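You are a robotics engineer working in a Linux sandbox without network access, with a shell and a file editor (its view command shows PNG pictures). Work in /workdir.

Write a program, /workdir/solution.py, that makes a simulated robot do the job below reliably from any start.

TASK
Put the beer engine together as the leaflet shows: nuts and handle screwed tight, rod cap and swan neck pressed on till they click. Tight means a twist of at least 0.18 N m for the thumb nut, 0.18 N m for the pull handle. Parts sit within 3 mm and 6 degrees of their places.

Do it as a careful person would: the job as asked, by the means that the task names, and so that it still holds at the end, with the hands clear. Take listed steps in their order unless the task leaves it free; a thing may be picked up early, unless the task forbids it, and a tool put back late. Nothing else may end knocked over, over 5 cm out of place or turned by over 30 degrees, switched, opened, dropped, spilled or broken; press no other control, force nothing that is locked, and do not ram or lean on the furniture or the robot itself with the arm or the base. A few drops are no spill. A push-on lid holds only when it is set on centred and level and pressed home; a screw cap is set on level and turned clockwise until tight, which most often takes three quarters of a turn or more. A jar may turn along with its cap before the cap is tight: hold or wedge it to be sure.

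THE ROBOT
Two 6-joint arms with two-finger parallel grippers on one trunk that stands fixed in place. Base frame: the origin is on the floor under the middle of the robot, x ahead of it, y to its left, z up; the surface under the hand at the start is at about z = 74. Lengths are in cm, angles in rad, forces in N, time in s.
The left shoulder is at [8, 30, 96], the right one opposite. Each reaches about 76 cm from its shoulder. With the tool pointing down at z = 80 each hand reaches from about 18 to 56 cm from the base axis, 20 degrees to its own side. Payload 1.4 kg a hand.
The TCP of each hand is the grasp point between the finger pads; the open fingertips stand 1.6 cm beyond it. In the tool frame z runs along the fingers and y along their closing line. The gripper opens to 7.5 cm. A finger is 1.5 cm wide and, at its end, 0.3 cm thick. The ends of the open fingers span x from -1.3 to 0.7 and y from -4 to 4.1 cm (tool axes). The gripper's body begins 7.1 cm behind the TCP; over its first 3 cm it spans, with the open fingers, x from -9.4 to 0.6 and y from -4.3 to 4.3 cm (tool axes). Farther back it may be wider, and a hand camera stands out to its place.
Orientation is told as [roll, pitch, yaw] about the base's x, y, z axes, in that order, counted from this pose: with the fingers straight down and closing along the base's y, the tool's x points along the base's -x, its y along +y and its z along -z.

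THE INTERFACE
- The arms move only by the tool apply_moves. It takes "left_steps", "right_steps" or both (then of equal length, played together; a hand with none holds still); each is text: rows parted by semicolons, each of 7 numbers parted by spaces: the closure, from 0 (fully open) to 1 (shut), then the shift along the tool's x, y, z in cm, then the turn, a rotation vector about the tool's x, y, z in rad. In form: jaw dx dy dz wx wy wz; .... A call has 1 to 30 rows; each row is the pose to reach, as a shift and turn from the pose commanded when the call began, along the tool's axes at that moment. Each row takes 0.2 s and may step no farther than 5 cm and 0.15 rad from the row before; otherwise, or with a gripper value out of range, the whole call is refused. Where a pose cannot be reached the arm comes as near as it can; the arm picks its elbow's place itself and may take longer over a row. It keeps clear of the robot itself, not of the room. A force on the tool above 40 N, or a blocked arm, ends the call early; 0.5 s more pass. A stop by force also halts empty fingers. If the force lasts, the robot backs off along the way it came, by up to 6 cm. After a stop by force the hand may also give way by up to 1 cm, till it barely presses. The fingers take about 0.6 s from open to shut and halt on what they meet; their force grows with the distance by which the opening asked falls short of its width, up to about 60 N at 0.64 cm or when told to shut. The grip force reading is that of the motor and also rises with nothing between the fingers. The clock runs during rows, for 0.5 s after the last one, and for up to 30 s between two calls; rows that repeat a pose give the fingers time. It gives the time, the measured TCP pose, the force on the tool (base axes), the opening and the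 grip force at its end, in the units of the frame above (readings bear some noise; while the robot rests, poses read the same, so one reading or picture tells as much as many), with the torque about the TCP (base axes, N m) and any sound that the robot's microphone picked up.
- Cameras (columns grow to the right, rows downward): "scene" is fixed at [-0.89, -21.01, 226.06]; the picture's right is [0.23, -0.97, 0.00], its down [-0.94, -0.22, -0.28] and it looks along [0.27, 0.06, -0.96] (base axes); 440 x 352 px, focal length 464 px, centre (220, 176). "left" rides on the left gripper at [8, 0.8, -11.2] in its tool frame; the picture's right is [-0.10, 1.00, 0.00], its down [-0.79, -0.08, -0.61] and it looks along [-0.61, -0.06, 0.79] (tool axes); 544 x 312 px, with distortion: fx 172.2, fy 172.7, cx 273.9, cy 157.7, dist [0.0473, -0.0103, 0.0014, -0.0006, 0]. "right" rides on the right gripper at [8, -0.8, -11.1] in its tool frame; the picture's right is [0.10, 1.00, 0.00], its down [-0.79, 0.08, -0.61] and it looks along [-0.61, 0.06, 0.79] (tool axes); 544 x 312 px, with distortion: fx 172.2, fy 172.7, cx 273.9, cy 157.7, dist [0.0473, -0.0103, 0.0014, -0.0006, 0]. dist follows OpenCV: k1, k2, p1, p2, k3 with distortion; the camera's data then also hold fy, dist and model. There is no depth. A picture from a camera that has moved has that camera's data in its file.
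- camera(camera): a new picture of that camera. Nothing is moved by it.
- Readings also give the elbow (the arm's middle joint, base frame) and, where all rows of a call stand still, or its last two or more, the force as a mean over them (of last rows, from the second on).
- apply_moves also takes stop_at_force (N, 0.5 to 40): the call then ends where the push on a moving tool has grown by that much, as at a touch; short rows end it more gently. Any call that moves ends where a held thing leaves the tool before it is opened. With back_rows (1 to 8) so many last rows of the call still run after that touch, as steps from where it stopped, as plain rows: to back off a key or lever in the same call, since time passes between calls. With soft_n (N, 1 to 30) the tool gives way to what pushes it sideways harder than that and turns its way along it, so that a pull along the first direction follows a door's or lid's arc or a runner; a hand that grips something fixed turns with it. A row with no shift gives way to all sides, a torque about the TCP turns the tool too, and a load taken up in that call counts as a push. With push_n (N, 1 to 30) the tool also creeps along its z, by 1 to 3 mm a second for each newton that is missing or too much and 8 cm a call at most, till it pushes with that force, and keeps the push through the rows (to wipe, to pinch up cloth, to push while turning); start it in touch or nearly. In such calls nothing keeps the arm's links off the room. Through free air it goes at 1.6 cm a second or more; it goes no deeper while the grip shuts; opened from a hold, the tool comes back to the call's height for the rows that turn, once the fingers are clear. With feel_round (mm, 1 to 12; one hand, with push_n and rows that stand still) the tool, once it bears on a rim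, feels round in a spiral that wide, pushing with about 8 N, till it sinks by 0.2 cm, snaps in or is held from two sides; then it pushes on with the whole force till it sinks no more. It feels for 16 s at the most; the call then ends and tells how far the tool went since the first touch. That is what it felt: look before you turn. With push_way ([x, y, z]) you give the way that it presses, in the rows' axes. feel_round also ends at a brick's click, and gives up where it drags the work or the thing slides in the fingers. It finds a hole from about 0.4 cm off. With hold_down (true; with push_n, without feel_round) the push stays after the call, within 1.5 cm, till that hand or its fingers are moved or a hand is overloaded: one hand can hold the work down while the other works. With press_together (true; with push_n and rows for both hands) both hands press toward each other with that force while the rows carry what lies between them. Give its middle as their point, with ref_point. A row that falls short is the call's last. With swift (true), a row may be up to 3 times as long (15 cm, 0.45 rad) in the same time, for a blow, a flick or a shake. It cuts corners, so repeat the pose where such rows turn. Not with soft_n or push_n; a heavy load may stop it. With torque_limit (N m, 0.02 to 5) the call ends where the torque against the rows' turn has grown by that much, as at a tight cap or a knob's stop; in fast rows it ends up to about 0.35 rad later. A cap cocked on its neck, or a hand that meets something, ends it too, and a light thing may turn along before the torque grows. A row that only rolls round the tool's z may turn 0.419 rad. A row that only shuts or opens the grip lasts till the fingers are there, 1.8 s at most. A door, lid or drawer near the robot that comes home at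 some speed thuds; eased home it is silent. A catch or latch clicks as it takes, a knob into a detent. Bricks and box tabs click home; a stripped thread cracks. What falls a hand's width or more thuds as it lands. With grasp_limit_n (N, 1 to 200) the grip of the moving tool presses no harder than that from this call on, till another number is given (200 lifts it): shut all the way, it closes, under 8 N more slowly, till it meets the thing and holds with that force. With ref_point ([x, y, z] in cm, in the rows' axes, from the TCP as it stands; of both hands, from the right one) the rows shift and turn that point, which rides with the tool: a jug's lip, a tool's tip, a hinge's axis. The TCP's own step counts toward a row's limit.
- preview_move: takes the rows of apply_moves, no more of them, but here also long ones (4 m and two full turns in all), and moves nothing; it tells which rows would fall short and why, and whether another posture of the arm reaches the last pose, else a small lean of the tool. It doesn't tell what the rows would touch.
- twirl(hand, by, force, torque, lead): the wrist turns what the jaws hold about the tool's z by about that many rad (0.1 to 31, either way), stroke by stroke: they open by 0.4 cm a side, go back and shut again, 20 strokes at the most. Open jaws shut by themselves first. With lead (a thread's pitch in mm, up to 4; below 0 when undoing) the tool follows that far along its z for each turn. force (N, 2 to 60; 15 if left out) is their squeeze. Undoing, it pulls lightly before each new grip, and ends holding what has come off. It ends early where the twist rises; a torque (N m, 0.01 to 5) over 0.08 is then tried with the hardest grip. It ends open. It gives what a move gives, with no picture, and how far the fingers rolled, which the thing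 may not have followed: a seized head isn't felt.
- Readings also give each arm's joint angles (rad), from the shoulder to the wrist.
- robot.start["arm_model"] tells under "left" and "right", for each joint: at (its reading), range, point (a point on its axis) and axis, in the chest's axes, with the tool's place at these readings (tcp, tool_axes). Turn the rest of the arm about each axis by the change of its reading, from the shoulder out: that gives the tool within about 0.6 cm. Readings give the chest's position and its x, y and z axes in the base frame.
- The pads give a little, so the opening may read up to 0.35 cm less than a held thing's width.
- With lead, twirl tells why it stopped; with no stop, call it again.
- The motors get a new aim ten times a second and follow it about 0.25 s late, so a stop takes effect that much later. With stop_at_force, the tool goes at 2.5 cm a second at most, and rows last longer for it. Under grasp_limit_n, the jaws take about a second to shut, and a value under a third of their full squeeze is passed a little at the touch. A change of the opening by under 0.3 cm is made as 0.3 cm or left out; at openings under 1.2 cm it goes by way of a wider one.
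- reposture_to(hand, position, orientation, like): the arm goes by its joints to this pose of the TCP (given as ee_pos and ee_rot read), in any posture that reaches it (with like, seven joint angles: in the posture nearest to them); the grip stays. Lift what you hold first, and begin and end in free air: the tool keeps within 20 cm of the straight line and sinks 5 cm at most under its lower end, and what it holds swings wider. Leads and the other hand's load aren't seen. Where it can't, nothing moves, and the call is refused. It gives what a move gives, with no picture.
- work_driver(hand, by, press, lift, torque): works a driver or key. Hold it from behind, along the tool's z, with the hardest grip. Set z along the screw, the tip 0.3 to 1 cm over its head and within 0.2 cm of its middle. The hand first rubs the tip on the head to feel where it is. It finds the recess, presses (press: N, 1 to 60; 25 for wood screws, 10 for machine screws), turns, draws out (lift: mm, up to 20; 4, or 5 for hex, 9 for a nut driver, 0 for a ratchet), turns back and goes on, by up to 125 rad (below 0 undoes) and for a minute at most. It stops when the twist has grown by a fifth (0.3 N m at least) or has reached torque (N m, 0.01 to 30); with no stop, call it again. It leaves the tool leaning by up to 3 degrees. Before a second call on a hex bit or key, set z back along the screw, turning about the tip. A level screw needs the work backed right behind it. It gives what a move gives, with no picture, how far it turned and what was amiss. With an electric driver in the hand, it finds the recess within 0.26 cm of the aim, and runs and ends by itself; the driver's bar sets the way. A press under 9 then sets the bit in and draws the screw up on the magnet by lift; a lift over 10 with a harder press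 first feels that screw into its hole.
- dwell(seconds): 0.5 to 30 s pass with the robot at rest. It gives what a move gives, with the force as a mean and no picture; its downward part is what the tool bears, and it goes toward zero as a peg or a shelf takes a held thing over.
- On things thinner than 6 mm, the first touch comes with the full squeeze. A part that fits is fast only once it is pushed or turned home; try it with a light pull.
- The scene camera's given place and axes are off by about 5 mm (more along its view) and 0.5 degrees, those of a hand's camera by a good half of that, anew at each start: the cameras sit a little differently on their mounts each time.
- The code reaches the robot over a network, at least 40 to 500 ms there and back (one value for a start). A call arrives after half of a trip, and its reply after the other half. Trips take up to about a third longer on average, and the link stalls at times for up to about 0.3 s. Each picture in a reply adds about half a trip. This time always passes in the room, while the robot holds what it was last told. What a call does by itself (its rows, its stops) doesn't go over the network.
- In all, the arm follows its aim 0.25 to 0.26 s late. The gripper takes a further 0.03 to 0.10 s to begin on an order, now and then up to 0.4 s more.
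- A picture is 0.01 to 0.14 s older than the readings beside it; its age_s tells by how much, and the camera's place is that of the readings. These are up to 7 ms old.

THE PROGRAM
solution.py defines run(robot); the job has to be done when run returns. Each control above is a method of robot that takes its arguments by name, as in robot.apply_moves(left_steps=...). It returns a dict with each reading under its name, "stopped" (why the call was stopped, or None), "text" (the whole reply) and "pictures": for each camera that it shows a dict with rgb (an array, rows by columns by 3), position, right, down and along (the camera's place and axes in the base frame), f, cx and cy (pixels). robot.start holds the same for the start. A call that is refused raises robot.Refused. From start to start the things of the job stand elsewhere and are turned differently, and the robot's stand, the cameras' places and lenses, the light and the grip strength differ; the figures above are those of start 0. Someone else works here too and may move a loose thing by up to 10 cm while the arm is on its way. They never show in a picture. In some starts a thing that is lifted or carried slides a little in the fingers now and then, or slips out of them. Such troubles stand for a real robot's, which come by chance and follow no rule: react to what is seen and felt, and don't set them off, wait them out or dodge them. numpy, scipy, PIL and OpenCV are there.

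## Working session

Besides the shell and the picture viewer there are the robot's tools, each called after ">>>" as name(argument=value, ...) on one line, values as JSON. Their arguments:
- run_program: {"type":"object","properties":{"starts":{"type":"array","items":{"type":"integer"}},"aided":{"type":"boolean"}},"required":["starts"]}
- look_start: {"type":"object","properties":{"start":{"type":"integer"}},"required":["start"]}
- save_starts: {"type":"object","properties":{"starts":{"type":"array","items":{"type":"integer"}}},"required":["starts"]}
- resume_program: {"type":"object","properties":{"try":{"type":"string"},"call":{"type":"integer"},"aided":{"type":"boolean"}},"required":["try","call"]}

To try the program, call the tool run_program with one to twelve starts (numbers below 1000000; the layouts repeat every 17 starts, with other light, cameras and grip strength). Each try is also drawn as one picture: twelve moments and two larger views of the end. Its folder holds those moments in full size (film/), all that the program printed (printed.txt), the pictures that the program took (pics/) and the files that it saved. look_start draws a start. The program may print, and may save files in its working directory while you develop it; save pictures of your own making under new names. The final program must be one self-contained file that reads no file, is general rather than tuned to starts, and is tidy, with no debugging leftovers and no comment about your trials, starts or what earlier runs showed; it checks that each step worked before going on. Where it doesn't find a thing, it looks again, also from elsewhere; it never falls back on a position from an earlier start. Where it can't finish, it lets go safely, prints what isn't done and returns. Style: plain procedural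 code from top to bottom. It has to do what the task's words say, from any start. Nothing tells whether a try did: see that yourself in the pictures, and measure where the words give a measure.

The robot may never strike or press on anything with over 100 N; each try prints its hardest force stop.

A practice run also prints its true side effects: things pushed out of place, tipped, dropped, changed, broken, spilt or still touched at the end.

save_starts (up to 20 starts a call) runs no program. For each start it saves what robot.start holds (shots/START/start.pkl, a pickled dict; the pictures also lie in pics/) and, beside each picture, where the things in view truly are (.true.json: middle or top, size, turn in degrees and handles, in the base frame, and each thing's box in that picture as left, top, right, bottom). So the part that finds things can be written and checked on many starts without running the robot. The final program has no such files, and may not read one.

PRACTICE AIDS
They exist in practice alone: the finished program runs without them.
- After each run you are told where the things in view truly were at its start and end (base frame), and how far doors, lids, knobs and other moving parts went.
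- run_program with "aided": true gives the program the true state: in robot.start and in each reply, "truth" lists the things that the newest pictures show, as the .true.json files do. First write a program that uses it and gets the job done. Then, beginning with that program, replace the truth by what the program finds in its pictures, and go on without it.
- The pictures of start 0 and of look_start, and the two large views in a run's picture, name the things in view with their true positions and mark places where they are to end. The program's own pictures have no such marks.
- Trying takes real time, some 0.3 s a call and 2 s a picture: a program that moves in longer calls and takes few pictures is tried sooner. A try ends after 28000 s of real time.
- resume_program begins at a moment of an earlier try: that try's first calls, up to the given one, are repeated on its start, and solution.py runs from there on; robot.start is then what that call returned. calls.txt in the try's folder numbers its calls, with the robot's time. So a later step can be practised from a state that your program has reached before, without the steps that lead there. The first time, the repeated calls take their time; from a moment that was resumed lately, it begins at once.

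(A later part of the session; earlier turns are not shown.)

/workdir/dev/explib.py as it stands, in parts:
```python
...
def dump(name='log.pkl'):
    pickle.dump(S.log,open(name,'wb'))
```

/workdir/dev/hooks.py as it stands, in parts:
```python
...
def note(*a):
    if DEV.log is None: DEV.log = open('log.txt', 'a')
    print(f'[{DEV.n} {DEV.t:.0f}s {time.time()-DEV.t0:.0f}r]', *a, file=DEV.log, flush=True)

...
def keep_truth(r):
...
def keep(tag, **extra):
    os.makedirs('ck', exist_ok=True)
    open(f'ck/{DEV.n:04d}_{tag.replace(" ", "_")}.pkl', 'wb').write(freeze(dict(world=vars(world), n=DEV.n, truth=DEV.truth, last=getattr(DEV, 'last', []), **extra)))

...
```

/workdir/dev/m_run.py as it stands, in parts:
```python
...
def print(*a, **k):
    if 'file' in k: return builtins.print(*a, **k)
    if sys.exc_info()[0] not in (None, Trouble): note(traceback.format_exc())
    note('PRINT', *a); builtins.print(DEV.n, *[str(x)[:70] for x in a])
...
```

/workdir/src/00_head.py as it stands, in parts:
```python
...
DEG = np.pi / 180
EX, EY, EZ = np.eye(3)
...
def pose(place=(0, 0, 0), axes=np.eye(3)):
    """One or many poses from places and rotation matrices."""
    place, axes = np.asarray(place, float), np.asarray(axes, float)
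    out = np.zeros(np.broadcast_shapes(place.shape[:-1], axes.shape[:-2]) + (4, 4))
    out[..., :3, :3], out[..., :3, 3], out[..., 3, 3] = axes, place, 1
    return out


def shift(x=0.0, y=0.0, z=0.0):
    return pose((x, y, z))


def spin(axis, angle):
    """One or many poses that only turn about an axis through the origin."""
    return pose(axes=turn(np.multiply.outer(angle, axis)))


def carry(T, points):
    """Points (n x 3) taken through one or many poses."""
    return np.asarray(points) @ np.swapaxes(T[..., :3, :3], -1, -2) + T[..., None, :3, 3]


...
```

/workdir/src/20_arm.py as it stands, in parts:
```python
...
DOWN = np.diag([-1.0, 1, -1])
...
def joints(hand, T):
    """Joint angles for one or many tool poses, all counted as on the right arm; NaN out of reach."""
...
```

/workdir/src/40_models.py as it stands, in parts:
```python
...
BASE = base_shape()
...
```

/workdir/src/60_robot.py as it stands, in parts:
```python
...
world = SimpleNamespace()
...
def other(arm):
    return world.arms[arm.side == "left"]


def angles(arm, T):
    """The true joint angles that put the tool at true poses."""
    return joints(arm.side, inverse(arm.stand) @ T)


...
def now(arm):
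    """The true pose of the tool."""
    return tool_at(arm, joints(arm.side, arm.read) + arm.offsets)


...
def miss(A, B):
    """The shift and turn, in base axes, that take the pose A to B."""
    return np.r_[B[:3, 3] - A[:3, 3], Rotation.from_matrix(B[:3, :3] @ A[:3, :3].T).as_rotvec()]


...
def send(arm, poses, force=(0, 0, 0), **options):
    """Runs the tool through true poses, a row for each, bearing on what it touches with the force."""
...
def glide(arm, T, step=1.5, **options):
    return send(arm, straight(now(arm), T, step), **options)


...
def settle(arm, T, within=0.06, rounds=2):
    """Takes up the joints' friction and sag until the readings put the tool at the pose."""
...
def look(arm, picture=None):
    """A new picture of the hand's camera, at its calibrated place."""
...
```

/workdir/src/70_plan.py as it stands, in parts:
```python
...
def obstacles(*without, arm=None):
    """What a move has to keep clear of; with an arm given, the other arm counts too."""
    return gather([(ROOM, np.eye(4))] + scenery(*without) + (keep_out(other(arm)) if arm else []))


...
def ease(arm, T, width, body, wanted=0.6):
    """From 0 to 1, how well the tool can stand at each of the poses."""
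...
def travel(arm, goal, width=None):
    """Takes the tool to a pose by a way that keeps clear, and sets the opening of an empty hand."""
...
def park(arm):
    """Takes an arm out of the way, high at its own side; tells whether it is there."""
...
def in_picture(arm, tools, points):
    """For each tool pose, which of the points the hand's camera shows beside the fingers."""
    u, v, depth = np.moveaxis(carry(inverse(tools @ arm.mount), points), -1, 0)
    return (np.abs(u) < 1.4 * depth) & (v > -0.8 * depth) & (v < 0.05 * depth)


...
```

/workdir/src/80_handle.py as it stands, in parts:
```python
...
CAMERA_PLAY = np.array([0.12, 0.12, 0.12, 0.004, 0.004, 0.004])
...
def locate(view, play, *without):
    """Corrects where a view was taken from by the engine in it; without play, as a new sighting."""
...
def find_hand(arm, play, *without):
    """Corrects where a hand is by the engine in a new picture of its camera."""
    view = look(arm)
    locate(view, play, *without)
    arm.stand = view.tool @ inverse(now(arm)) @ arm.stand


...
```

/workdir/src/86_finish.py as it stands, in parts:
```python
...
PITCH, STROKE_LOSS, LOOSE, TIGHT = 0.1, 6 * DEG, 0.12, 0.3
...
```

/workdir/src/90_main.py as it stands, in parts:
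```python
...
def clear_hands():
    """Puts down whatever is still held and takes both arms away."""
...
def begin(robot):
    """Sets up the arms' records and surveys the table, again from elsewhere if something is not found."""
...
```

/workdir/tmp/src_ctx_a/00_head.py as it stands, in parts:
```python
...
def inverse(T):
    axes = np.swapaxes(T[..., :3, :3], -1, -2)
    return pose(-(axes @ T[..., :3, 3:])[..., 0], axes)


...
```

View /workdir/tmp/a.png

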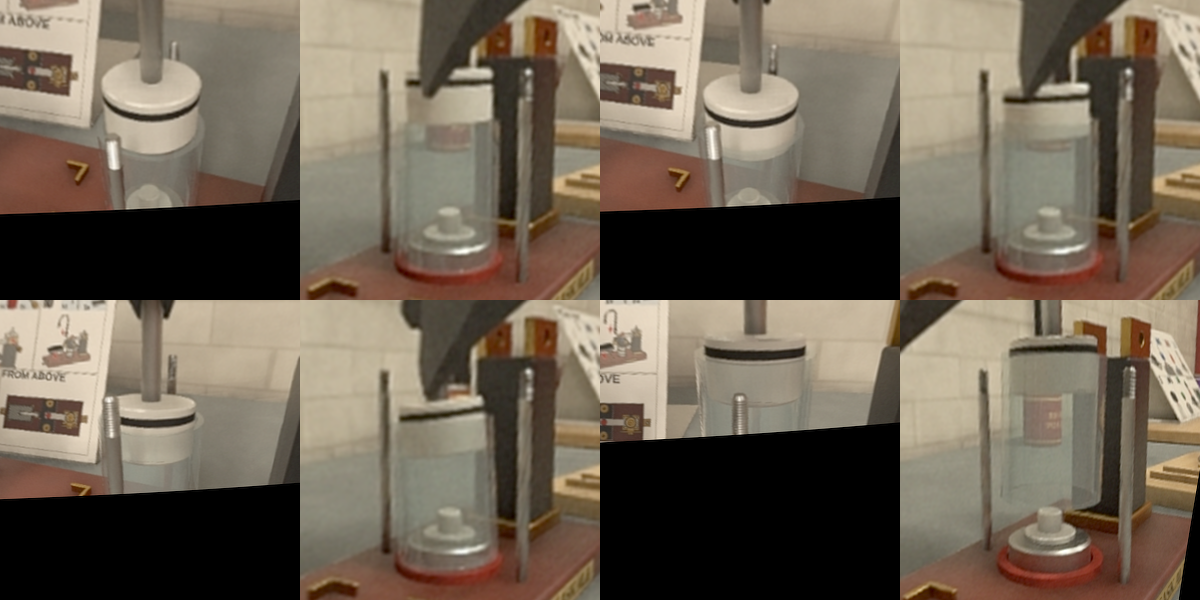

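```bash
cd /workdir && cat dev/build.py && cat > dev/m_flex.py <<'E'
def run(robot):
    try:
        keep_truth(robot.start); begin(robot); keep('before 0', k=0); rec=[]
        for arm in world.arms:
          for tilt in (35, 60):
            park(other(arm)); arm.stand = arm.base
            cands = np.array([world.engine @ shift(x, y, 2.07) @ spin(EZ, (90 + az) * DEG) @ spin(EY, -tilt * DEG) @ pose(axes=DOWN) @ shift(-0.47, 0, -1.55) for x, y in ((-11, -1), (-5, -4), (-11, -4.5), (4, -4.8)) for az in range(-60, 61, 15)])
            sc = np.minimum(ease(arm, shift(z=0.8) @ cands, 0, obstacles()), ease(arm, shift(z=3) @ cands, 0, obstacles()))
            sc = sc * (0.1 + in_picture(arm, cands, carry(world.engine, BASE.edges[::20, :3])).mean(1))
            if sc.max() <= 0: note('skip', arm.side, tilt); continue
            T = cands[sc.argmax()]
            travel(arm, shift(z=3) @ T, 0); find_hand(arm, None); glide(arm, shift(z=0.5) @ T, .5); settle(arm, shift(z=0.5) @ T); find_hand(arm, CAMERA_PLAY)
            corr = np.eye(4)
            for f in (-1, 0, 3, 6, 9, 12, 16, 20, 24, 16, 9, 3, -1):
                send(arm, [shift(z=0.5 * (f < 0)) @ T] * 2, -max(f, 0) * EZ)
                v = look(arm); v.tool = v.tool @ corr; v.T = v.tool @ arm.mount; v.hands[0] = v.hands[0][0], v.tool
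                t0 = v.tool; locate(v, CAMERA_PLAY * 2.5); locate(v, CAMERA_PLAY); corr = inverse(now(arm)) @ v.tool
                rec.append(dict(side=arm.side, tilt=tilt, f=f, aim=joints(arm.side, arm.aim), read=joints(arm.side, arm.read), q=angles(arm, now(arm)), true=angles(arm, v.tool), now=now(arm), tool=v.tool, force=arm.force, torque=arm.torque, ok=v.tool is not t0))
                note('FLEX', arm.side, tilt, f, arm.force, miss(now(arm), v.tool), v.tool is not t0)
            glide(arm, shift(z=3) @ T)
        pickle.dump(rec, open('flex.pkl', 'wb'))
    except Exception:
        note(traceback.format_exc()); print(traceback.format_exc()[-200:])
    clear_hands()
E
python3 dev/build.py dev/m_flex.py
```

```text
#!/usr/bin/env python3
# build.py            -> final solution (src only)
# build.py main.py [K=V ...] -> src + dev hooks + that main
import sys,glob
s=''.join(open(f).read() for f in sorted(glob.glob('/workdir/src/*.py')))
if len(sys.argv)>1:
    s+=open('/workdir/dev/hooks.py').read()+'\n'+''.join(f"{a.split('=')[0]} = {a.split('=',1)[1]}\n" for a in sys.argv[2:])+open(sys.argv[1]).read()
compile(s,'solution.py','exec'); open('/workdir/solution.py','w').write(s); print(len(s.split('\n')),'lines')
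2605 lines
```

>>> run_program(starts=[21,24], aided=true)

```text
start 21: the program ran to its end; ended at 296 s after 203 calls; force stops 0; side effects: none; picture: runs/048_start21/film.png
truly, at the start (base frame, cm): inlet poppet middle [66.2, 22.6, 75.3], turned -44.0 degrees; sealing ring middle [50.0, -20.0, 77.0], turned -90.0 degrees; pump cylinder middle [28.6, 51.4, 77.7], turned -72.0 degrees; piston middle [38.1, 26.1, 80.0], turned 116.0 degrees; cylinder head middle [32.8, -25.1, 75.3], turned 166.0 degrees; gland bush middle [43.8, 10.1, 75.1], turned 112.0 degrees; rocker arm middle [45.0, -47.7, 76.6], turned 151.0 degrees; pivot pin middle [48.8, -28.0, 76.8], turned -90.0 degrees; drip catcher middle [32.0, 15.9, 75.0], turned -155.0 degrees; pump clip middle [63.1, -27.4, 78.2], turned -146.0 degrees; thumb nut middle [37.5, 2.7, 74.8], turned -31.0 degrees; thumb nut middle [39.4, -6.5, 74.8], turned -7.0 degrees; rod cap middle [46.3, -12.0, 74.9], turned 35.0 degrees; swan neck middle [58.9, 40.4, 82.6], turned -71.0 degrees; pull handle middle [52.0, -34.0, 85.5], turned -90.0 degrees; peg board middle [50.0, -26.5, 75.7], turned -90.0 degrees
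truly, at the end (base frame, cm): inlet poppet middle [66.2, 22.6, 75.3], turned -44.0 degrees; sealing ring middle [50.0, -20.0, 77.0], turned -90.0 degrees; pump cylinder middle [28.6, 51.4, 77.7], turned -72.0 degrees; piston middle [38.1, 26.1, 80.0], turned 116.0 degrees; cylinder head middle [32.8, -25.1, 75.3], turned 166.0 degrees; gland bush middle [43.8, 10.1, 75.1], turned 112.0 degrees; rocker arm middle [45.0, -47.7, 76.6], turned 151.0 degrees; pivot pin middle [48.8, -28.0, 76.8], turned -90.0 degrees; drip catcher middle [32.0, 15.9, 75.0], turned -155.0 degrees; pump clip middle [63.1, -27.4, 78.2], turned -146.0 degrees; thumb nut middle [37.5, 2.7, 74.8], turned -31.0 degrees; thumb nut middle [39.4, -6.5, 74.8], turned -7.0 degrees; rod cap middle [46.3, -12.0, 74.9], turned 35.0 degrees; swan neck middle [58.9, 40.4, 82.6], turned -71.0 degrees; pull handle middle [52.0, -34.0, 85.5], turned -90.0 degrees; peg board middle [50.0, -26.5, 75.7], turned -90.0 degrees

start 24: the program ran to its end; ended at 338 s after 212 calls; force stops 0; side effects: none; picture: runs/048_start24/film.png
truly, at the start (base frame, cm): inlet poppet middle [37.8, 40.2, 75.3], turned -104.0 degrees; sealing ring middle [48.2, -24.5, 77.0], turned -95.0 degrees; pump cylinder middle [35.3, 23.3, 77.7], turned 136.0 degrees; piston middle [45.3, 15.7, 80.0], turned -88.0 degrees; cylinder head middle [32.5, -9.8, 75.3], turned 156.0 degrees; gland bush middle [44.4, 48.8, 75.1], turned 139.0 degrees; rocker arm middle [65.4, -22.9, 76.6], turned -81.0 degrees; pivot pin middle [46.3, -32.3, 76.8], turned -95.0 degrees; drip catcher middle [29.1, 9.4, 75.0], turned -64.0 degrees; pump clip middle [34.9, -53.5, 78.2], turned 164.0 degrees; thumb nut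 middle [46.4, 3.2, 74.8], turned -93.0 degrees; thumb nut middle [28.3, -24.7, 74.8], turned -75.0 degrees; rod cap middle [42.2, -1.5, 74.9], turned -59.0 degrees; swan neck middle [55.0, 29.9, 82.6], turned -92.0 degrees; pull handle middle [49.0, -38.6, 85.5], turned -95.0 degrees; parts block middle [51.1, 33.1, 75.0], turned -92.0 degrees
truly, at the end (base frame, cm): inlet poppet middle [37.8, 40.2, 75.3], turned -104.0 degrees; sealing ring middle [48.2, -24.5, 77.0], turned -95.0 degrees; pump cylinder middle [35.3, 23.3, 77.7], turned 136.0 degrees; piston middle [45.3, 15.7, 80.0], turned -88.0 degrees; cylinder head middle [32.5, -9.8, 75.3], turned 156.0 degrees; gland bush middle [44.4, 48.8, 75.1], turned 139.0 degrees; rocker arm middle [65.4, -22.9, 76.6], turned -81.0 degrees; pivot pin middle [46.3, -32.3, 76.8], turned -95.0 degrees; drip catcher middle [29.1, 9.4, 75.0], turned -64.0 degrees; pump clip middle [34.9, -53.5, 78.2], turned 164.0 degrees; thumb nut middle [46.4, 3.2, 74.8], turned -93.0 degrees; thumb nut middle [28.3, -24.7, 74.8], turned -75.0 degrees; rod cap middle [42.2, -1.5, 74.9], turned -59.0 degrees; swan neck middle [55.0, 29.9, 82.6], turned -92.0 degrees; pull handle middle [49.0, -38.6, 85.5], turned -95.0 degrees; peg board middle [47.6, -30.9, 75.7], turned -95.0 degrees
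```

```bash
cd /workdir && wc -l src/*.py && ls runs | tail -20
```

```text
    90 src/00_head.py
   159 src/10_shapes.py
    37 src/20_arm.py
   174 src/30_vision.py
   170 src/40_models.py
   113 src/50_hand.py
   171 src/60_robot.py
   380 src/70_plan.py
   153 src/72_find.py
    85 src/75_calibrate.py
   158 src/78_survey.py
   197 src/80_handle.py
   139 src/85_seat.py
   197 src/86_finish.py
    41 src/88_steps.py
   135 src/90_main.py
  2399 total
041_start12
042_start12
043_start12
044_start12
045_start12
046_start12
047_start17
047_start19
047_start20
047_start21
047_start24
047_start26
047_start27
047_start28
047_start29
047_start31
047_start32
047_start33
048_start21
048_start24
```

```bash
cd /workdir && cat src/00_head.py src/60_robot.py && cat dev/m_flex.py
```

```text
"""Assembles the beer engine of the leaflet with two arms and their hand cameras.

Lengths are in cm, poses are 4 x 4 matrices, and "the engine frame" has its origin on the
table under the boss, x toward the post and y away from the name plate.
"""
import re
from contextlib import suppress
from types import SimpleNamespace

import cv2
import numpy as np
from numpy.linalg import inv as inverse
from scipy.sparse.csgraph import dijkstra
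from scipy.spatial.transform import Rotation

TABLE = 74.0
DEG = np.pi / 180
EX, EY, EZ = np.eye(3)


# ---------------------------------------------------------------- poses

def turn(vector):
    """Rotation matrices of one or many rotation vectors."""
    return Rotation.from_rotvec(vector).as_matrix()


def pose(place=(0, 0, 0), axes=np.eye(3)):
    """One or many poses from places and rotation matrices."""
    place, axes = np.asarray(place, float), np.asarray(axes, float)
    out = np.zeros(np.broadcast_shapes(place.shape[:-1], axes.shape[:-2]) + (4, 4))
    out[..., :3, :3], out[..., :3, 3], out[..., 3, 3] = axes, place, 1
    return out


def shift(x=0.0, y=0.0, z=0.0):
    return pose((x, y, z))


def spin(axis, angle):
    """One or many poses that only turn about an axis through the origin."""
    return pose(axes=turn(np.multiply.outer(angle, axis)))


def carry(T, points):
    """Points (n x 3) taken through one or many poses."""
    return np.asarray(points) @ np.swapaxes(T[..., :3, :3], -1, -2) + T[..., None, :3, 3]


def twist(step):
    """The pose of a shift and a rotation vector, given as six numbers."""
    step = np.asarray(step, float)
    return pose(step[..., :3], turn(step[..., 3:]))


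def untwist(T):
    return np.concatenate([T[..., :3, 3], Rotation.from_matrix(T[..., :3, :3]).as_rotvec()], -1)


def between(A, B, share):
    """Poses on the straight way from A to B."""
    return A @ twist(np.multiply.outer(share, untwist(inverse(A) @ B)))


def turned(T, axis, angle):
    """A pose after one or many clockwise turns about the z of the axis's frame."""
    return axis @ spin(EZ, -angle) @ inverse(axis) @ T


def unit(v):
    return v / (np.linalg.norm(v, axis=-1, keepdims=True) + 1e-12)


def length(v):
    return np.linalg.norm(v, axis=-1)


def upright_to(direction):
    """The shortest rotation that takes z to the direction."""
    axis = np.cross(EZ, unit(direction))
    angle = np.arctan2(length(axis), unit(direction)[2])
    return turn(angle * (unit(axis) if length(axis) > 1e-9 else EX))


def heading(T):
    return np.arctan2(T[1, 0], T[0, 0])


def wrap(angle):
    return (angle + np.pi) % (2 * np.pi) - np.pi


# ---------------------------------------------------------------- the robot

STIFFNESS = np.array([350, 330, 300, 12, 12, 12])
world = SimpleNamespace()


class Trouble(Exception):
    """A step did not go as planned."""


# The numerical searches raise the other two where they are left with nothing to choose from.
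MISHAPS = (Trouble, ValueError, IndexError)


def new_arm(side, start):
    """An arm's record. Its true joints are the read ones plus offsets, and its true base is the stand."""
    read = read_pose(start, side)
    told = inverse(read) @ prepare(start["pictures"][side]).T
    return SimpleNamespace(side=side, read=read, home=read, aim=read, lag=np.zeros(6), jaw=0.0, width=OPEN, load=None,
                           synced=9, bearing=0, way_back=None, told=told, mount=told, offsets=np.zeros(6),
                           base=np.eye(4), stand=np.eye(4), balls=hand_balls(told))


def read_pose(reply, side):
    return pose(reply[side + "_ee_pos"], Rotation.from_euler("xyz", reply[side + "_ee_rot"]).as_matrix() @ DOWN)


def other(arm):
    return world.arms[arm.side == "left"]


def angles(arm, T):
    """The true joint angles that put the tool at true poses."""
    return joints(arm.side, inverse(arm.stand) @ T)


def tool_at(arm, q):
    return arm.stand @ links(arm.side, q)[-1]


def now(arm):
    """The true pose of the tool."""
    return tool_at(arm, joints(arm.side, arm.read) + arm.offsets)


def slack(arm, q):
    """How far true joint angles are from the ends of their ranges; negative out of reach. A stretched elbow counts less."""
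    q = q - arm.offsets
    return np.nan_to_num(np.minimum((q - LOWEST) * (1, 1, 0.45, 1, 1, 1), HIGHEST - q).min(-1), nan=-1)


def miss(A, B):
    """The shift and turn, in base axes, that take the pose A to B."""
    return np.r_[B[:3, 3] - A[:3, 3], Rotation.from_matrix(B[:3, :3] @ A[:3, :3].T).as_rotvec()]


def call(name, **arguments):
    try:
        reply = getattr(world.robot, name)(**arguments)
    except world.robot.Refused as refusal:
        raise Trouble(f"the robot refused: {refusal}")
    for sound in re.findall("snap|click|pop", reply.get("text", "").partition("heard:")[2]):
        world.clicked = sound != "pop"
    for arm in world.arms:
        if arm.side + "_ee_pos" in reply:
            arm.read, arm.width = read_pose(reply, arm.side), reply[arm.side + "_width"]
            arm.force, arm.torque = np.array(reply[arm.side + "_force"]), np.array(reply[arm.side + "_torque"])
    return reply


def play_rows(arm, aims, jaws=None, **options):
    """Runs the commanded pose through the aims, and the jaws through their closures if given; gives the last reply."""
    chain = np.concatenate([arm.aim[None], aims])
    steps = untwist(inverse(chain[:-1]) @ chain[1:])
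    counts = np.maximum(length(steps[:, :3]) / 4.9, length(steps[:, 3:]) / 0.147).astype(int) + 1
    aims = np.concatenate([between(A, B, np.arange(1, n + 1) / n) for A, B, n in zip(chain, chain[1:], counts)])
    jaws = np.repeat(np.broadcast_to(arm.jaw if jaws is None else jaws, len(counts)), counts)
    for batch in np.array_split(np.arange(len(aims)), (len(aims) + 29) // 30):
        rows = np.column_stack([jaws[batch], untwist(inverse(arm.aim) @ aims[batch])])
        text = "; ".join(" ".join(f"{v:.5f}" for v in row) for row in rows)
        reply = call("apply_moves", **{arm.side + "_steps": text}, **options)
        arm.aim, arm.jaw = aims[batch[-1]], jaws[batch[-1]]
        if reply["stopped"] or "out of reach" in reply["text"]:
            arm.aim, arm.lag, arm.synced = arm.read, np.zeros(6), 0
            if reply["stopped"] and not ("torque_limit" in options and "torque" in reply["stopped"]):
                raise Trouble(f"the {arm.side} arm {reply['stopped']}")
            break
    return reply


def wind_up(arm, q, force):
    """How far the soft joints must be told beyond their angles to give a force at the tool."""
    frames = links(arm.side, q)
    axes = np.stack([frame[:, :3, :3] @ axis for frame, axis in zip(frames, JOINT_AXES)], 1)
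    levers = (frames[-1][:, None, :3, 3] - np.stack([frame[:, :3, 3] for frame in frames[:-1]], 1)) / 100
    return np.sum(axes * np.cross(levers, np.reshape(force, (-1, 1, 3))), -1) / STIFFNESS


def softness(arm, way):
    """How far the joints let the tool fall short for each newton that it pushes along the way."""
    q = angles(arm, now(arm))[None]
    return (tool_at(arm, q + wind_up(arm, q, way)) - tool_at(arm, q))[0, :3, 3] @ way


def send(arm, poses, force=(0, 0, 0), **options):
    """Runs the tool through true poses, a row for each, bearing on what it touches with the force."""
    q = angles(arm, np.reshape(poses, (-1, 4, 4))) - arm.offsets
    if np.isnan(q).any():
        raise Trouble(f"the {arm.side} arm cannot reach")
    q += wind_up(arm, q, force + (arm.load.kind.weight if arm.load else 0) * EZ)
    arm.bearing = length(np.reshape(force, (-1, 3))[-1])
    aims = links(arm.side, q)[-1]
    return play_rows(arm, pose(aims[:, :3, 3] + arm.lag[:3], turn(arm.lag[3:]) @ aims[:, :3, :3]), **options)


def resync(arm):
    """With the tool at rest in free air, learns anew where the robot was told to go after a stop."""
    if arm.synced < 4:
        arm.synced += 1
        arm.aim = between(arm.aim, arm.read, 1 / arm.synced)


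def straight(A, B, step):
    """Poses on the straight way from A to B, at most the step apart."""
    way = miss(A, B)
    n = int(max(length(way[:3]), 15 * length(way[3:])) / step) + 1
    return between(A, B, np.arange(1, n + 1) / n)


def glide(arm, T, step=1.5, **options):
    return send(arm, straight(now(arm), T, step), **options)


def learn_lag(arm, T, gain):
    """Notes by how much the tool came to rest off the pose, to make up for it in the moves that follow."""
    most = np.repeat([1.2, 0.04], 3)
    arm.lag = np.clip(arm.lag + gain * miss(now(arm), T), -most, most)


def settle(arm, T, within=0.06, rounds=2):
    """Takes up the joints' friction and sag until the readings put the tool at the pose."""
    for _ in range(rounds):
        error = miss(now(arm), T)
        if length(error[:3]) < within and length(error[3:]) < within / 8:
            break
        learn_lag(arm, T, 0.7)
        send(arm, T)


def set_jaws(arm, width, **options):
    arm.jaw = float(np.clip(1 - width / OPEN, 0, 1))
    return play_rows(arm, arm.aim[None], **options)


def arm_body(arm, T=None):
    """The solids of a hand and of its arm, with the tool at T or where it stands."""
    T = now(arm) if T is None else T
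    limbs = [s for c, r in zip(*limb_balls(arm, angles(arm, T))) for s in disc(r, -0.8 * r, 0.8 * r, BLACK, pose(c))]
    return [(shape([], unseen=hand_solids(arm.width, arm.mount)), T), (shape([], unseen=limbs), np.eye(4))]


def look(arm, picture=None):
    """A new picture of the hand's camera, at its calibrated place."""
    view = prepare(picture or call("camera", camera=arm.side)["pictures"][arm.side])
    arm.read = view.read = view.T @ inverse(arm.told)
    view.arm, view.tool = arm, now(arm)
    view.T = view.tool @ arm.mount
    view.hands = arm_body(arm)[:1] + arm_body(other(arm))
    return view
def run(robot):
    try:
        keep_truth(robot.start); begin(robot); keep('before 0', k=0); rec=[]
        for arm in world.arms:
          for tilt in (35, 60):
            park(other(arm)); arm.stand = arm.base
            cands = np.array([world.engine @ shift(x, y, 2.07) @ spin(EZ, (90 + az) * DEG) @ spin(EY, -tilt * DEG) @ pose(axes=DOWN) @ shift(-0.47, 0, -1.55) for x, y in ((-11, -1), (-5, -4), (-11, -4.5), (4, -4.8)) for az in range(-60, 61, 15)])
            sc = np.minimum(ease(arm, shift(z=0.8) @ cands, 0, obstacles()), ease(arm, shift(z=3) @ cands, 0, obstacles()))
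            sc = sc * (0.1 + in_picture(arm, cands, carry(world.engine, BASE.edges[::20, :3])).mean(1))
            if sc.max() <= 0: note('skip', arm.side, tilt); continue
            T = cands[sc.argmax()]
            travel(arm, shift(z=3) @ T, 0); find_hand(arm, None); glide(arm, shift(z=0.5) @ T, .5); settle(arm, shift(z=0.5) @ T); find_hand(arm, CAMERA_PLAY)
            corr = np.eye(4)
            for f in (-1, 0, 3, 6, 9, 12, 16, 20, 24, 16, 9, 3, -1):
                send(arm, [shift(z=0.5 * (f < 0)) @ T] * 2, -max(f, 0) * EZ)
                v = look(arm); v.tool = v.tool @ corr; v.T = v.tool @ arm.mount; v.hands[0] = v.hands[0][0], v.tool
                t0 = v.tool; locate(v, CAMERA_PLAY * 2.5); locate(v, CAMERA_PLAY); corr = inverse(now(arm)) @ v.tool
                rec.append(dict(side=arm.side, tilt=tilt, f=f, aim=joints(arm.side, arm.aim), read=joints(arm.side, arm.read), q=angles(arm, now(arm)), true=angles(arm, v.tool), now=now(arm), tool=v.tool, force=arm.force, torque=arm.torque, ok=v.tool is not t0))
                note('FLEX', arm.side, tilt, f, arm.force, miss(now(arm), v.tool), v.tool is not t0)
            glide(arm, shift(z=3) @ T)
        pickle.dump(rec, open('flex.pkl', 'wb'))
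    except Exception:
        note(traceback.format_exc()); print(traceback.format_exc()[-200:])
    clear_hands()
```

```bash
cd /workdir && grep -h FLEX runs/048_start21/log.txt | cut -c1-170 | head -56; cat src/20_arm.py
```

```text
[79 184s 215r] FLEX left 35 -1 [-1.3 -0.3  0.9] [-0.   -0.02 -0.    0.    0.    0.  ] True
[81 186s 217r] FLEX left 35 0 [-2.1  0.8  4.3] [ 0.04 -0.02  0.    0.    0.   -0.  ] True
[83 187s 219r] FLEX left 35 3 [ 1.6 -0.7  5.8] [0.05 0.05 0.11 0.   0.   0.  ] True
[85 189s 221r] FLEX left 35 6 [-0.3  0.7  8.1] [ 0.12  0.02  0.16  0.   -0.    0.  ] True
[87 190s 223r] FLEX left 35 9 [-2.3  1.5 10.1] [ 0.19  0.01  0.23 -0.   -0.    0.  ] True
[89 192s 225r] FLEX left 35 12 [-3.1  1.  13.9] [ 0.21 -0.05  0.38 -0.   -0.01  0.01] True
[91 194s 227r] FLEX left 35 16 [-3.2  0.8 17.6] [ 0.32 -0.19  0.5  -0.   -0.01  0.  ] True
[93 195s 229r] FLEX left 35 20 [ 1.3 -0.1 20. ] [ 0.62 -0.2   0.73 -0.01 -0.02  0.01] True
[95 197s 231r] FLEX left 35 24 [ 1.3 -0.8 22.7] [ 0.69 -0.18  0.84 -0.01 -0.02  0.01] True
[97 198s 233r] FLEX left 35 16 [-1.5  0.2 19.2] [ 0.36 -0.13  0.48 -0.   -0.02  0.  ] True
[99 200s 235r] FLEX left 35 9 [ 2.7 -1.4  9.4] [ 0.11 -0.02  0.2  -0.   -0.    0.  ] True
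[101 201s 237r] FLEX left 35 3 [-3.6  0.9  6.5] [-0.02 -0.08  0.14  0.   -0.    0.  ] True
[103 203s 239r] FLEX left 35 -1 [ 0.7 -0.6 -1.6] [-0.06  0.04 -0.04  0.    0.    0.  ] True
[112 213s 247r] FLEX left 60 -1 [ 0.5 -0.5 -1.8] [ 0.01 -0.14  0.01  0.    0.   -0.  ] True
[114 214s 249r] FLEX left 60 0 [-4.2  0.6  4.5] [ 0.05 -0.09  0.09 -0.    0.    0.  ] True
[116 216s 251r] FLEX left 60 3 [-0.3  0.4  4.8] [ 0.1  -0.1   0.17 -0.   -0.    0.  ] True
[118 217s 253r] FLEX left 60 6 [ 0.4 -0.3  7.8] [ 0.11 -0.14  0.24 -0.   -0.    0.  ] True
[120 219s 255r] FLEX left 60 9 [ 2.8 -0.6  7.9] [ 0.16 -0.23  0.32 -0.01 -0.    0.  ] True
[122 221s 257r] FLEX left 60 12 [ 1.4 -2.4  8.3] [ 0.22 -0.28  0.43 -0.01 -0.01 -0.  ] True
[124 222s 259r] FLEX left 60 16 [ 2.4 -0.5 13.5] [ 0.41 -0.23  0.6  -0.01 -0.02 -0.  ] True
[126 224s 260r] FLEX left 60 20 [ 0.9 -1.1 20.3] [ 0.6  -0.34  0.84 -0.01 -0.03 -0.  ] True
[128 225s 262r] FLEX left 60 24 [ 0.9 -1.2 22. ] [ 0.73 -0.34  0.98 -0.01 -0.03 -0.01] True
[130 227s 264r] FLEX left 60 16 [ 1.3  0.1 14.2] [ 0.45 -0.35  0.54 -0.   -0.03 -0.  ] True
[132 228s 265r] FLEX left 60 9 [ 2.3 -1.5  6.5] [ 0.26 -0.33  0.28 -0.   -0.02 -0.  ] True
[134 230s 267r] FLEX left 60 3 [ 0.3 -0.2  2.4] [ 0.23 -0.23  0.08  0.   -0.01  0.  ] True
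[136 232s 269r] FLEX left 60 -1 [ 1.1  0.3 -1.4] [ 0.16 -0.21 -0.04  0.   -0.01  0.01] True
[146 247s 280r] FLEX right 35 -1 [-2.6 -2.2 -0.1] [ 0.07  0.01  0.08 -0.   -0.   -0.  ] True
[148 248s 282r] FLEX right 35 0 [2.7 3.6 2.6] [ 0.04  0.03  0.07 -0.   -0.   -0.  ] True
[150 250s 283r] FLEX right 35 3 [-7.1 -5.2  4.6] [ 0.16  0.02  0.17  0.   -0.   -0.  ] True
[152 251s 285r] FLEX right 35 6 [-0.3 -0.4  5.8] [ 0.15  0.02  0.24  0.   -0.01 -0.  ] True
[154 253s 287r] FLEX right 35 9 [1.6 2.8 9.5] [ 0.21  0.07  0.36  0.   -0.01 -0.  ] True
[156 254s 288r] FLEX right 35 12 [ 1.3  2.4 12.6] [ 0.35  0.09  0.5   0.01 -0.02 -0.01] True
[158 256s 290r] FLEX right 35 16 [ 2.   1.8 15.9] [ 0.51  0.07  0.59  0.01 -0.02 -0.01] True
[160 257s 292r] FLEX right 35 20 [ 0.9  1.2 18.5] [ 0.63  0.19  0.82  0.01 -0.03 -0.01] True
[162 259s 294r] FLEX right 35 24 [ 2.7  2.9 20.5] [ 0.69  0.3   1.01  0.01 -0.03 -0.01] True
[164 260s 296r] FLEX right 35 16 [ 1.9  2.6 17.5] [ 0.46  0.13  0.59  0.01 -0.02 -0.01] True
[166 262s 297r] FLEX right 35 9 [-2.9 -1.8  6.2] [ 0.26  0.08  0.35  0.   -0.01 -0.01] True
[168 264s 299r] FLEX right 35 3 [-4.7 -4.4  4. ] [ 0.15  0.01  0.16  0.   -0.   -0.  ] True
[170 265s 300r] FLEX right 35 -1 [2.1 3.8 0.3] [ 0.05  0.01  0.02 -0.   -0.   -0.  ] True
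[177 272s 306r] FLEX right 60 -1 [-1.2 -1.  -0.2] [-0.   -0.01  0.01  0.    0.    0.  ] True
[179 273s 308r] FLEX right 60 0 [-2.1 -2.9  0.8] [ 0.06 -0.05  0.08  0.    0.   -0.  ] True
[181 274s 310r] FLEX right 60 3 [-0.1  0.8  4.2] [ 0.06 -0.05  0.17  0.   -0.   -0.  ] True
[183 276s 312r] FLEX right 60 6 [ 0.7 -0.6  5.9] [ 0.17 -0.1   0.33  0.   -0.01 -0.01] True
[185 278s 314r] FLEX right 60 9 [3.1 3.1 8.4] [ 0.21 -0.09  0.44  0.   -0.01 -0.01] True
[187 279s 315r] FLEX right 60 12 [ 1.8  1.4 11.9] [ 0.25 -0.01  0.58  0.01 -0.01 -0.01] True
[189 281s 317r] FLEX right 60 16 [ 0.6 -1.7 13.9] [ 0.33 -0.03  0.72  0.01 -0.02 -0.01] True
[191 282s 319r] FLEX right 60 20 [ 3.   2.3 16.6] [ 0.47  0.14  1.01  0.01 -0.02 -0.01] True
[193 284s 321r] FLEX right 60 24 [ 3.   3.2 20.9] [ 0.57  0.08  1.16  0.01 -0.03 -0.02] True
[195 285s 323r] FLEX right 60 16 [ 2.7  2.  14.8] [ 0.36 -0.03  0.72  0.01 -0.02 -0.01] True
[197 287s 324r] FLEX right 60 9 [2.8 2.9 6.9] [ 0.22 -0.07  0.4   0.   -0.01 -0.01] True
[199 288s 326r] FLEX right 60 3 [-1.6 -3.2  2.5] [ 0.07 -0.04  0.16  0.   -0.   -0.  ] True
[201 290s 328r] FLEX right 60 -1 [ 0.8  0.7 -0.9] [ 0.01 -0.04  0.   -0.   -0.   -0.  ] True


# ---------------------------------------------------------------- the arms' kinematics

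SIDE = {"left": 1, "right": -1}
UPPER, FORE, WRIST, HAND, CRANK, ELBOW = 26.4, 25.226, 7.4, 16.62, 4.4, 0.24
DOWN = np.diag([-1.0, 1, -1])
JOINT_AXES = (EZ, EY, EY, EY, -EX, EZ)


def joints(hand, T):
    """Joint angles for one or many tool poses, all counted as on the right arm; NaN out of reach."""
    x, y, z = T[..., :3, 0], T[..., :3, 1], T[..., :3, 2]
    wrist = T[..., :3, 3] - CRANK * x - HAND * z - (6, 30 * SIDE[hand], 96)
    swing = np.arctan2(wrist[..., 1], wrist[..., 0])
    outward = np.stack([np.cos(swing), np.sin(swing), 0 * swing], -1)
    dip = np.arctan2(np.sum(z * outward, -1), z[..., 2]) % (2 * np.pi)
    lean = np.arcsin(np.clip(np.sum(z * np.cross(EZ, outward), -1), -1, 1))
    far, high = length(wrist[..., :2]) - 2 - WRIST * np.sin(dip), wrist[..., 2] - WRIST * np.cos(dip)
    cos = (far ** 2 + high ** 2 - UPPER ** 2 - FORE ** 2) / (2 * UPPER * FORE)
    cos = np.where(np.abs(cos) <= 1.06, np.clip(cos, -1, 1), np.nan)
    bend = np.arccos(cos)
    lift = np.arctan2(far, high) - np.arctan2(FORE * np.sin(bend), UPPER + FORE * cos)
    below = outward * np.cos(dip)[..., None] - np.multiply.outer(np.sin(dip), EZ)
    roll = np.arctan2(-np.sum(y * below, -1), np.sum(x * below, -1))
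    return np.stack([swing, lift, bend + ELBOW, dip - lift - bend - ELBOW, lean, roll], -1)


def links(hand, q):
    """The frames after each joint, and last the tool's, for one or many sets of joint angles."""
    forearm = FORE * np.array([-np.sin(ELBOW), 0, np.cos(ELBOW)])
    offsets = [(6, 30 * SIDE[hand], 96), (2, 0, 0), (0, 0, UPPER), forearm, (0, 0, WRIST), (0, 0, 0)]
    frames, T = [], np.eye(4)
    for offset, axis, angle in zip(offsets, JOINT_AXES, np.moveaxis(q, -1, 0)):
        T = T @ pose(offset) @ spin(axis, angle)
        frames.append(T)
    return frames + [T @ shift(CRANK, 0, HAND)]
```

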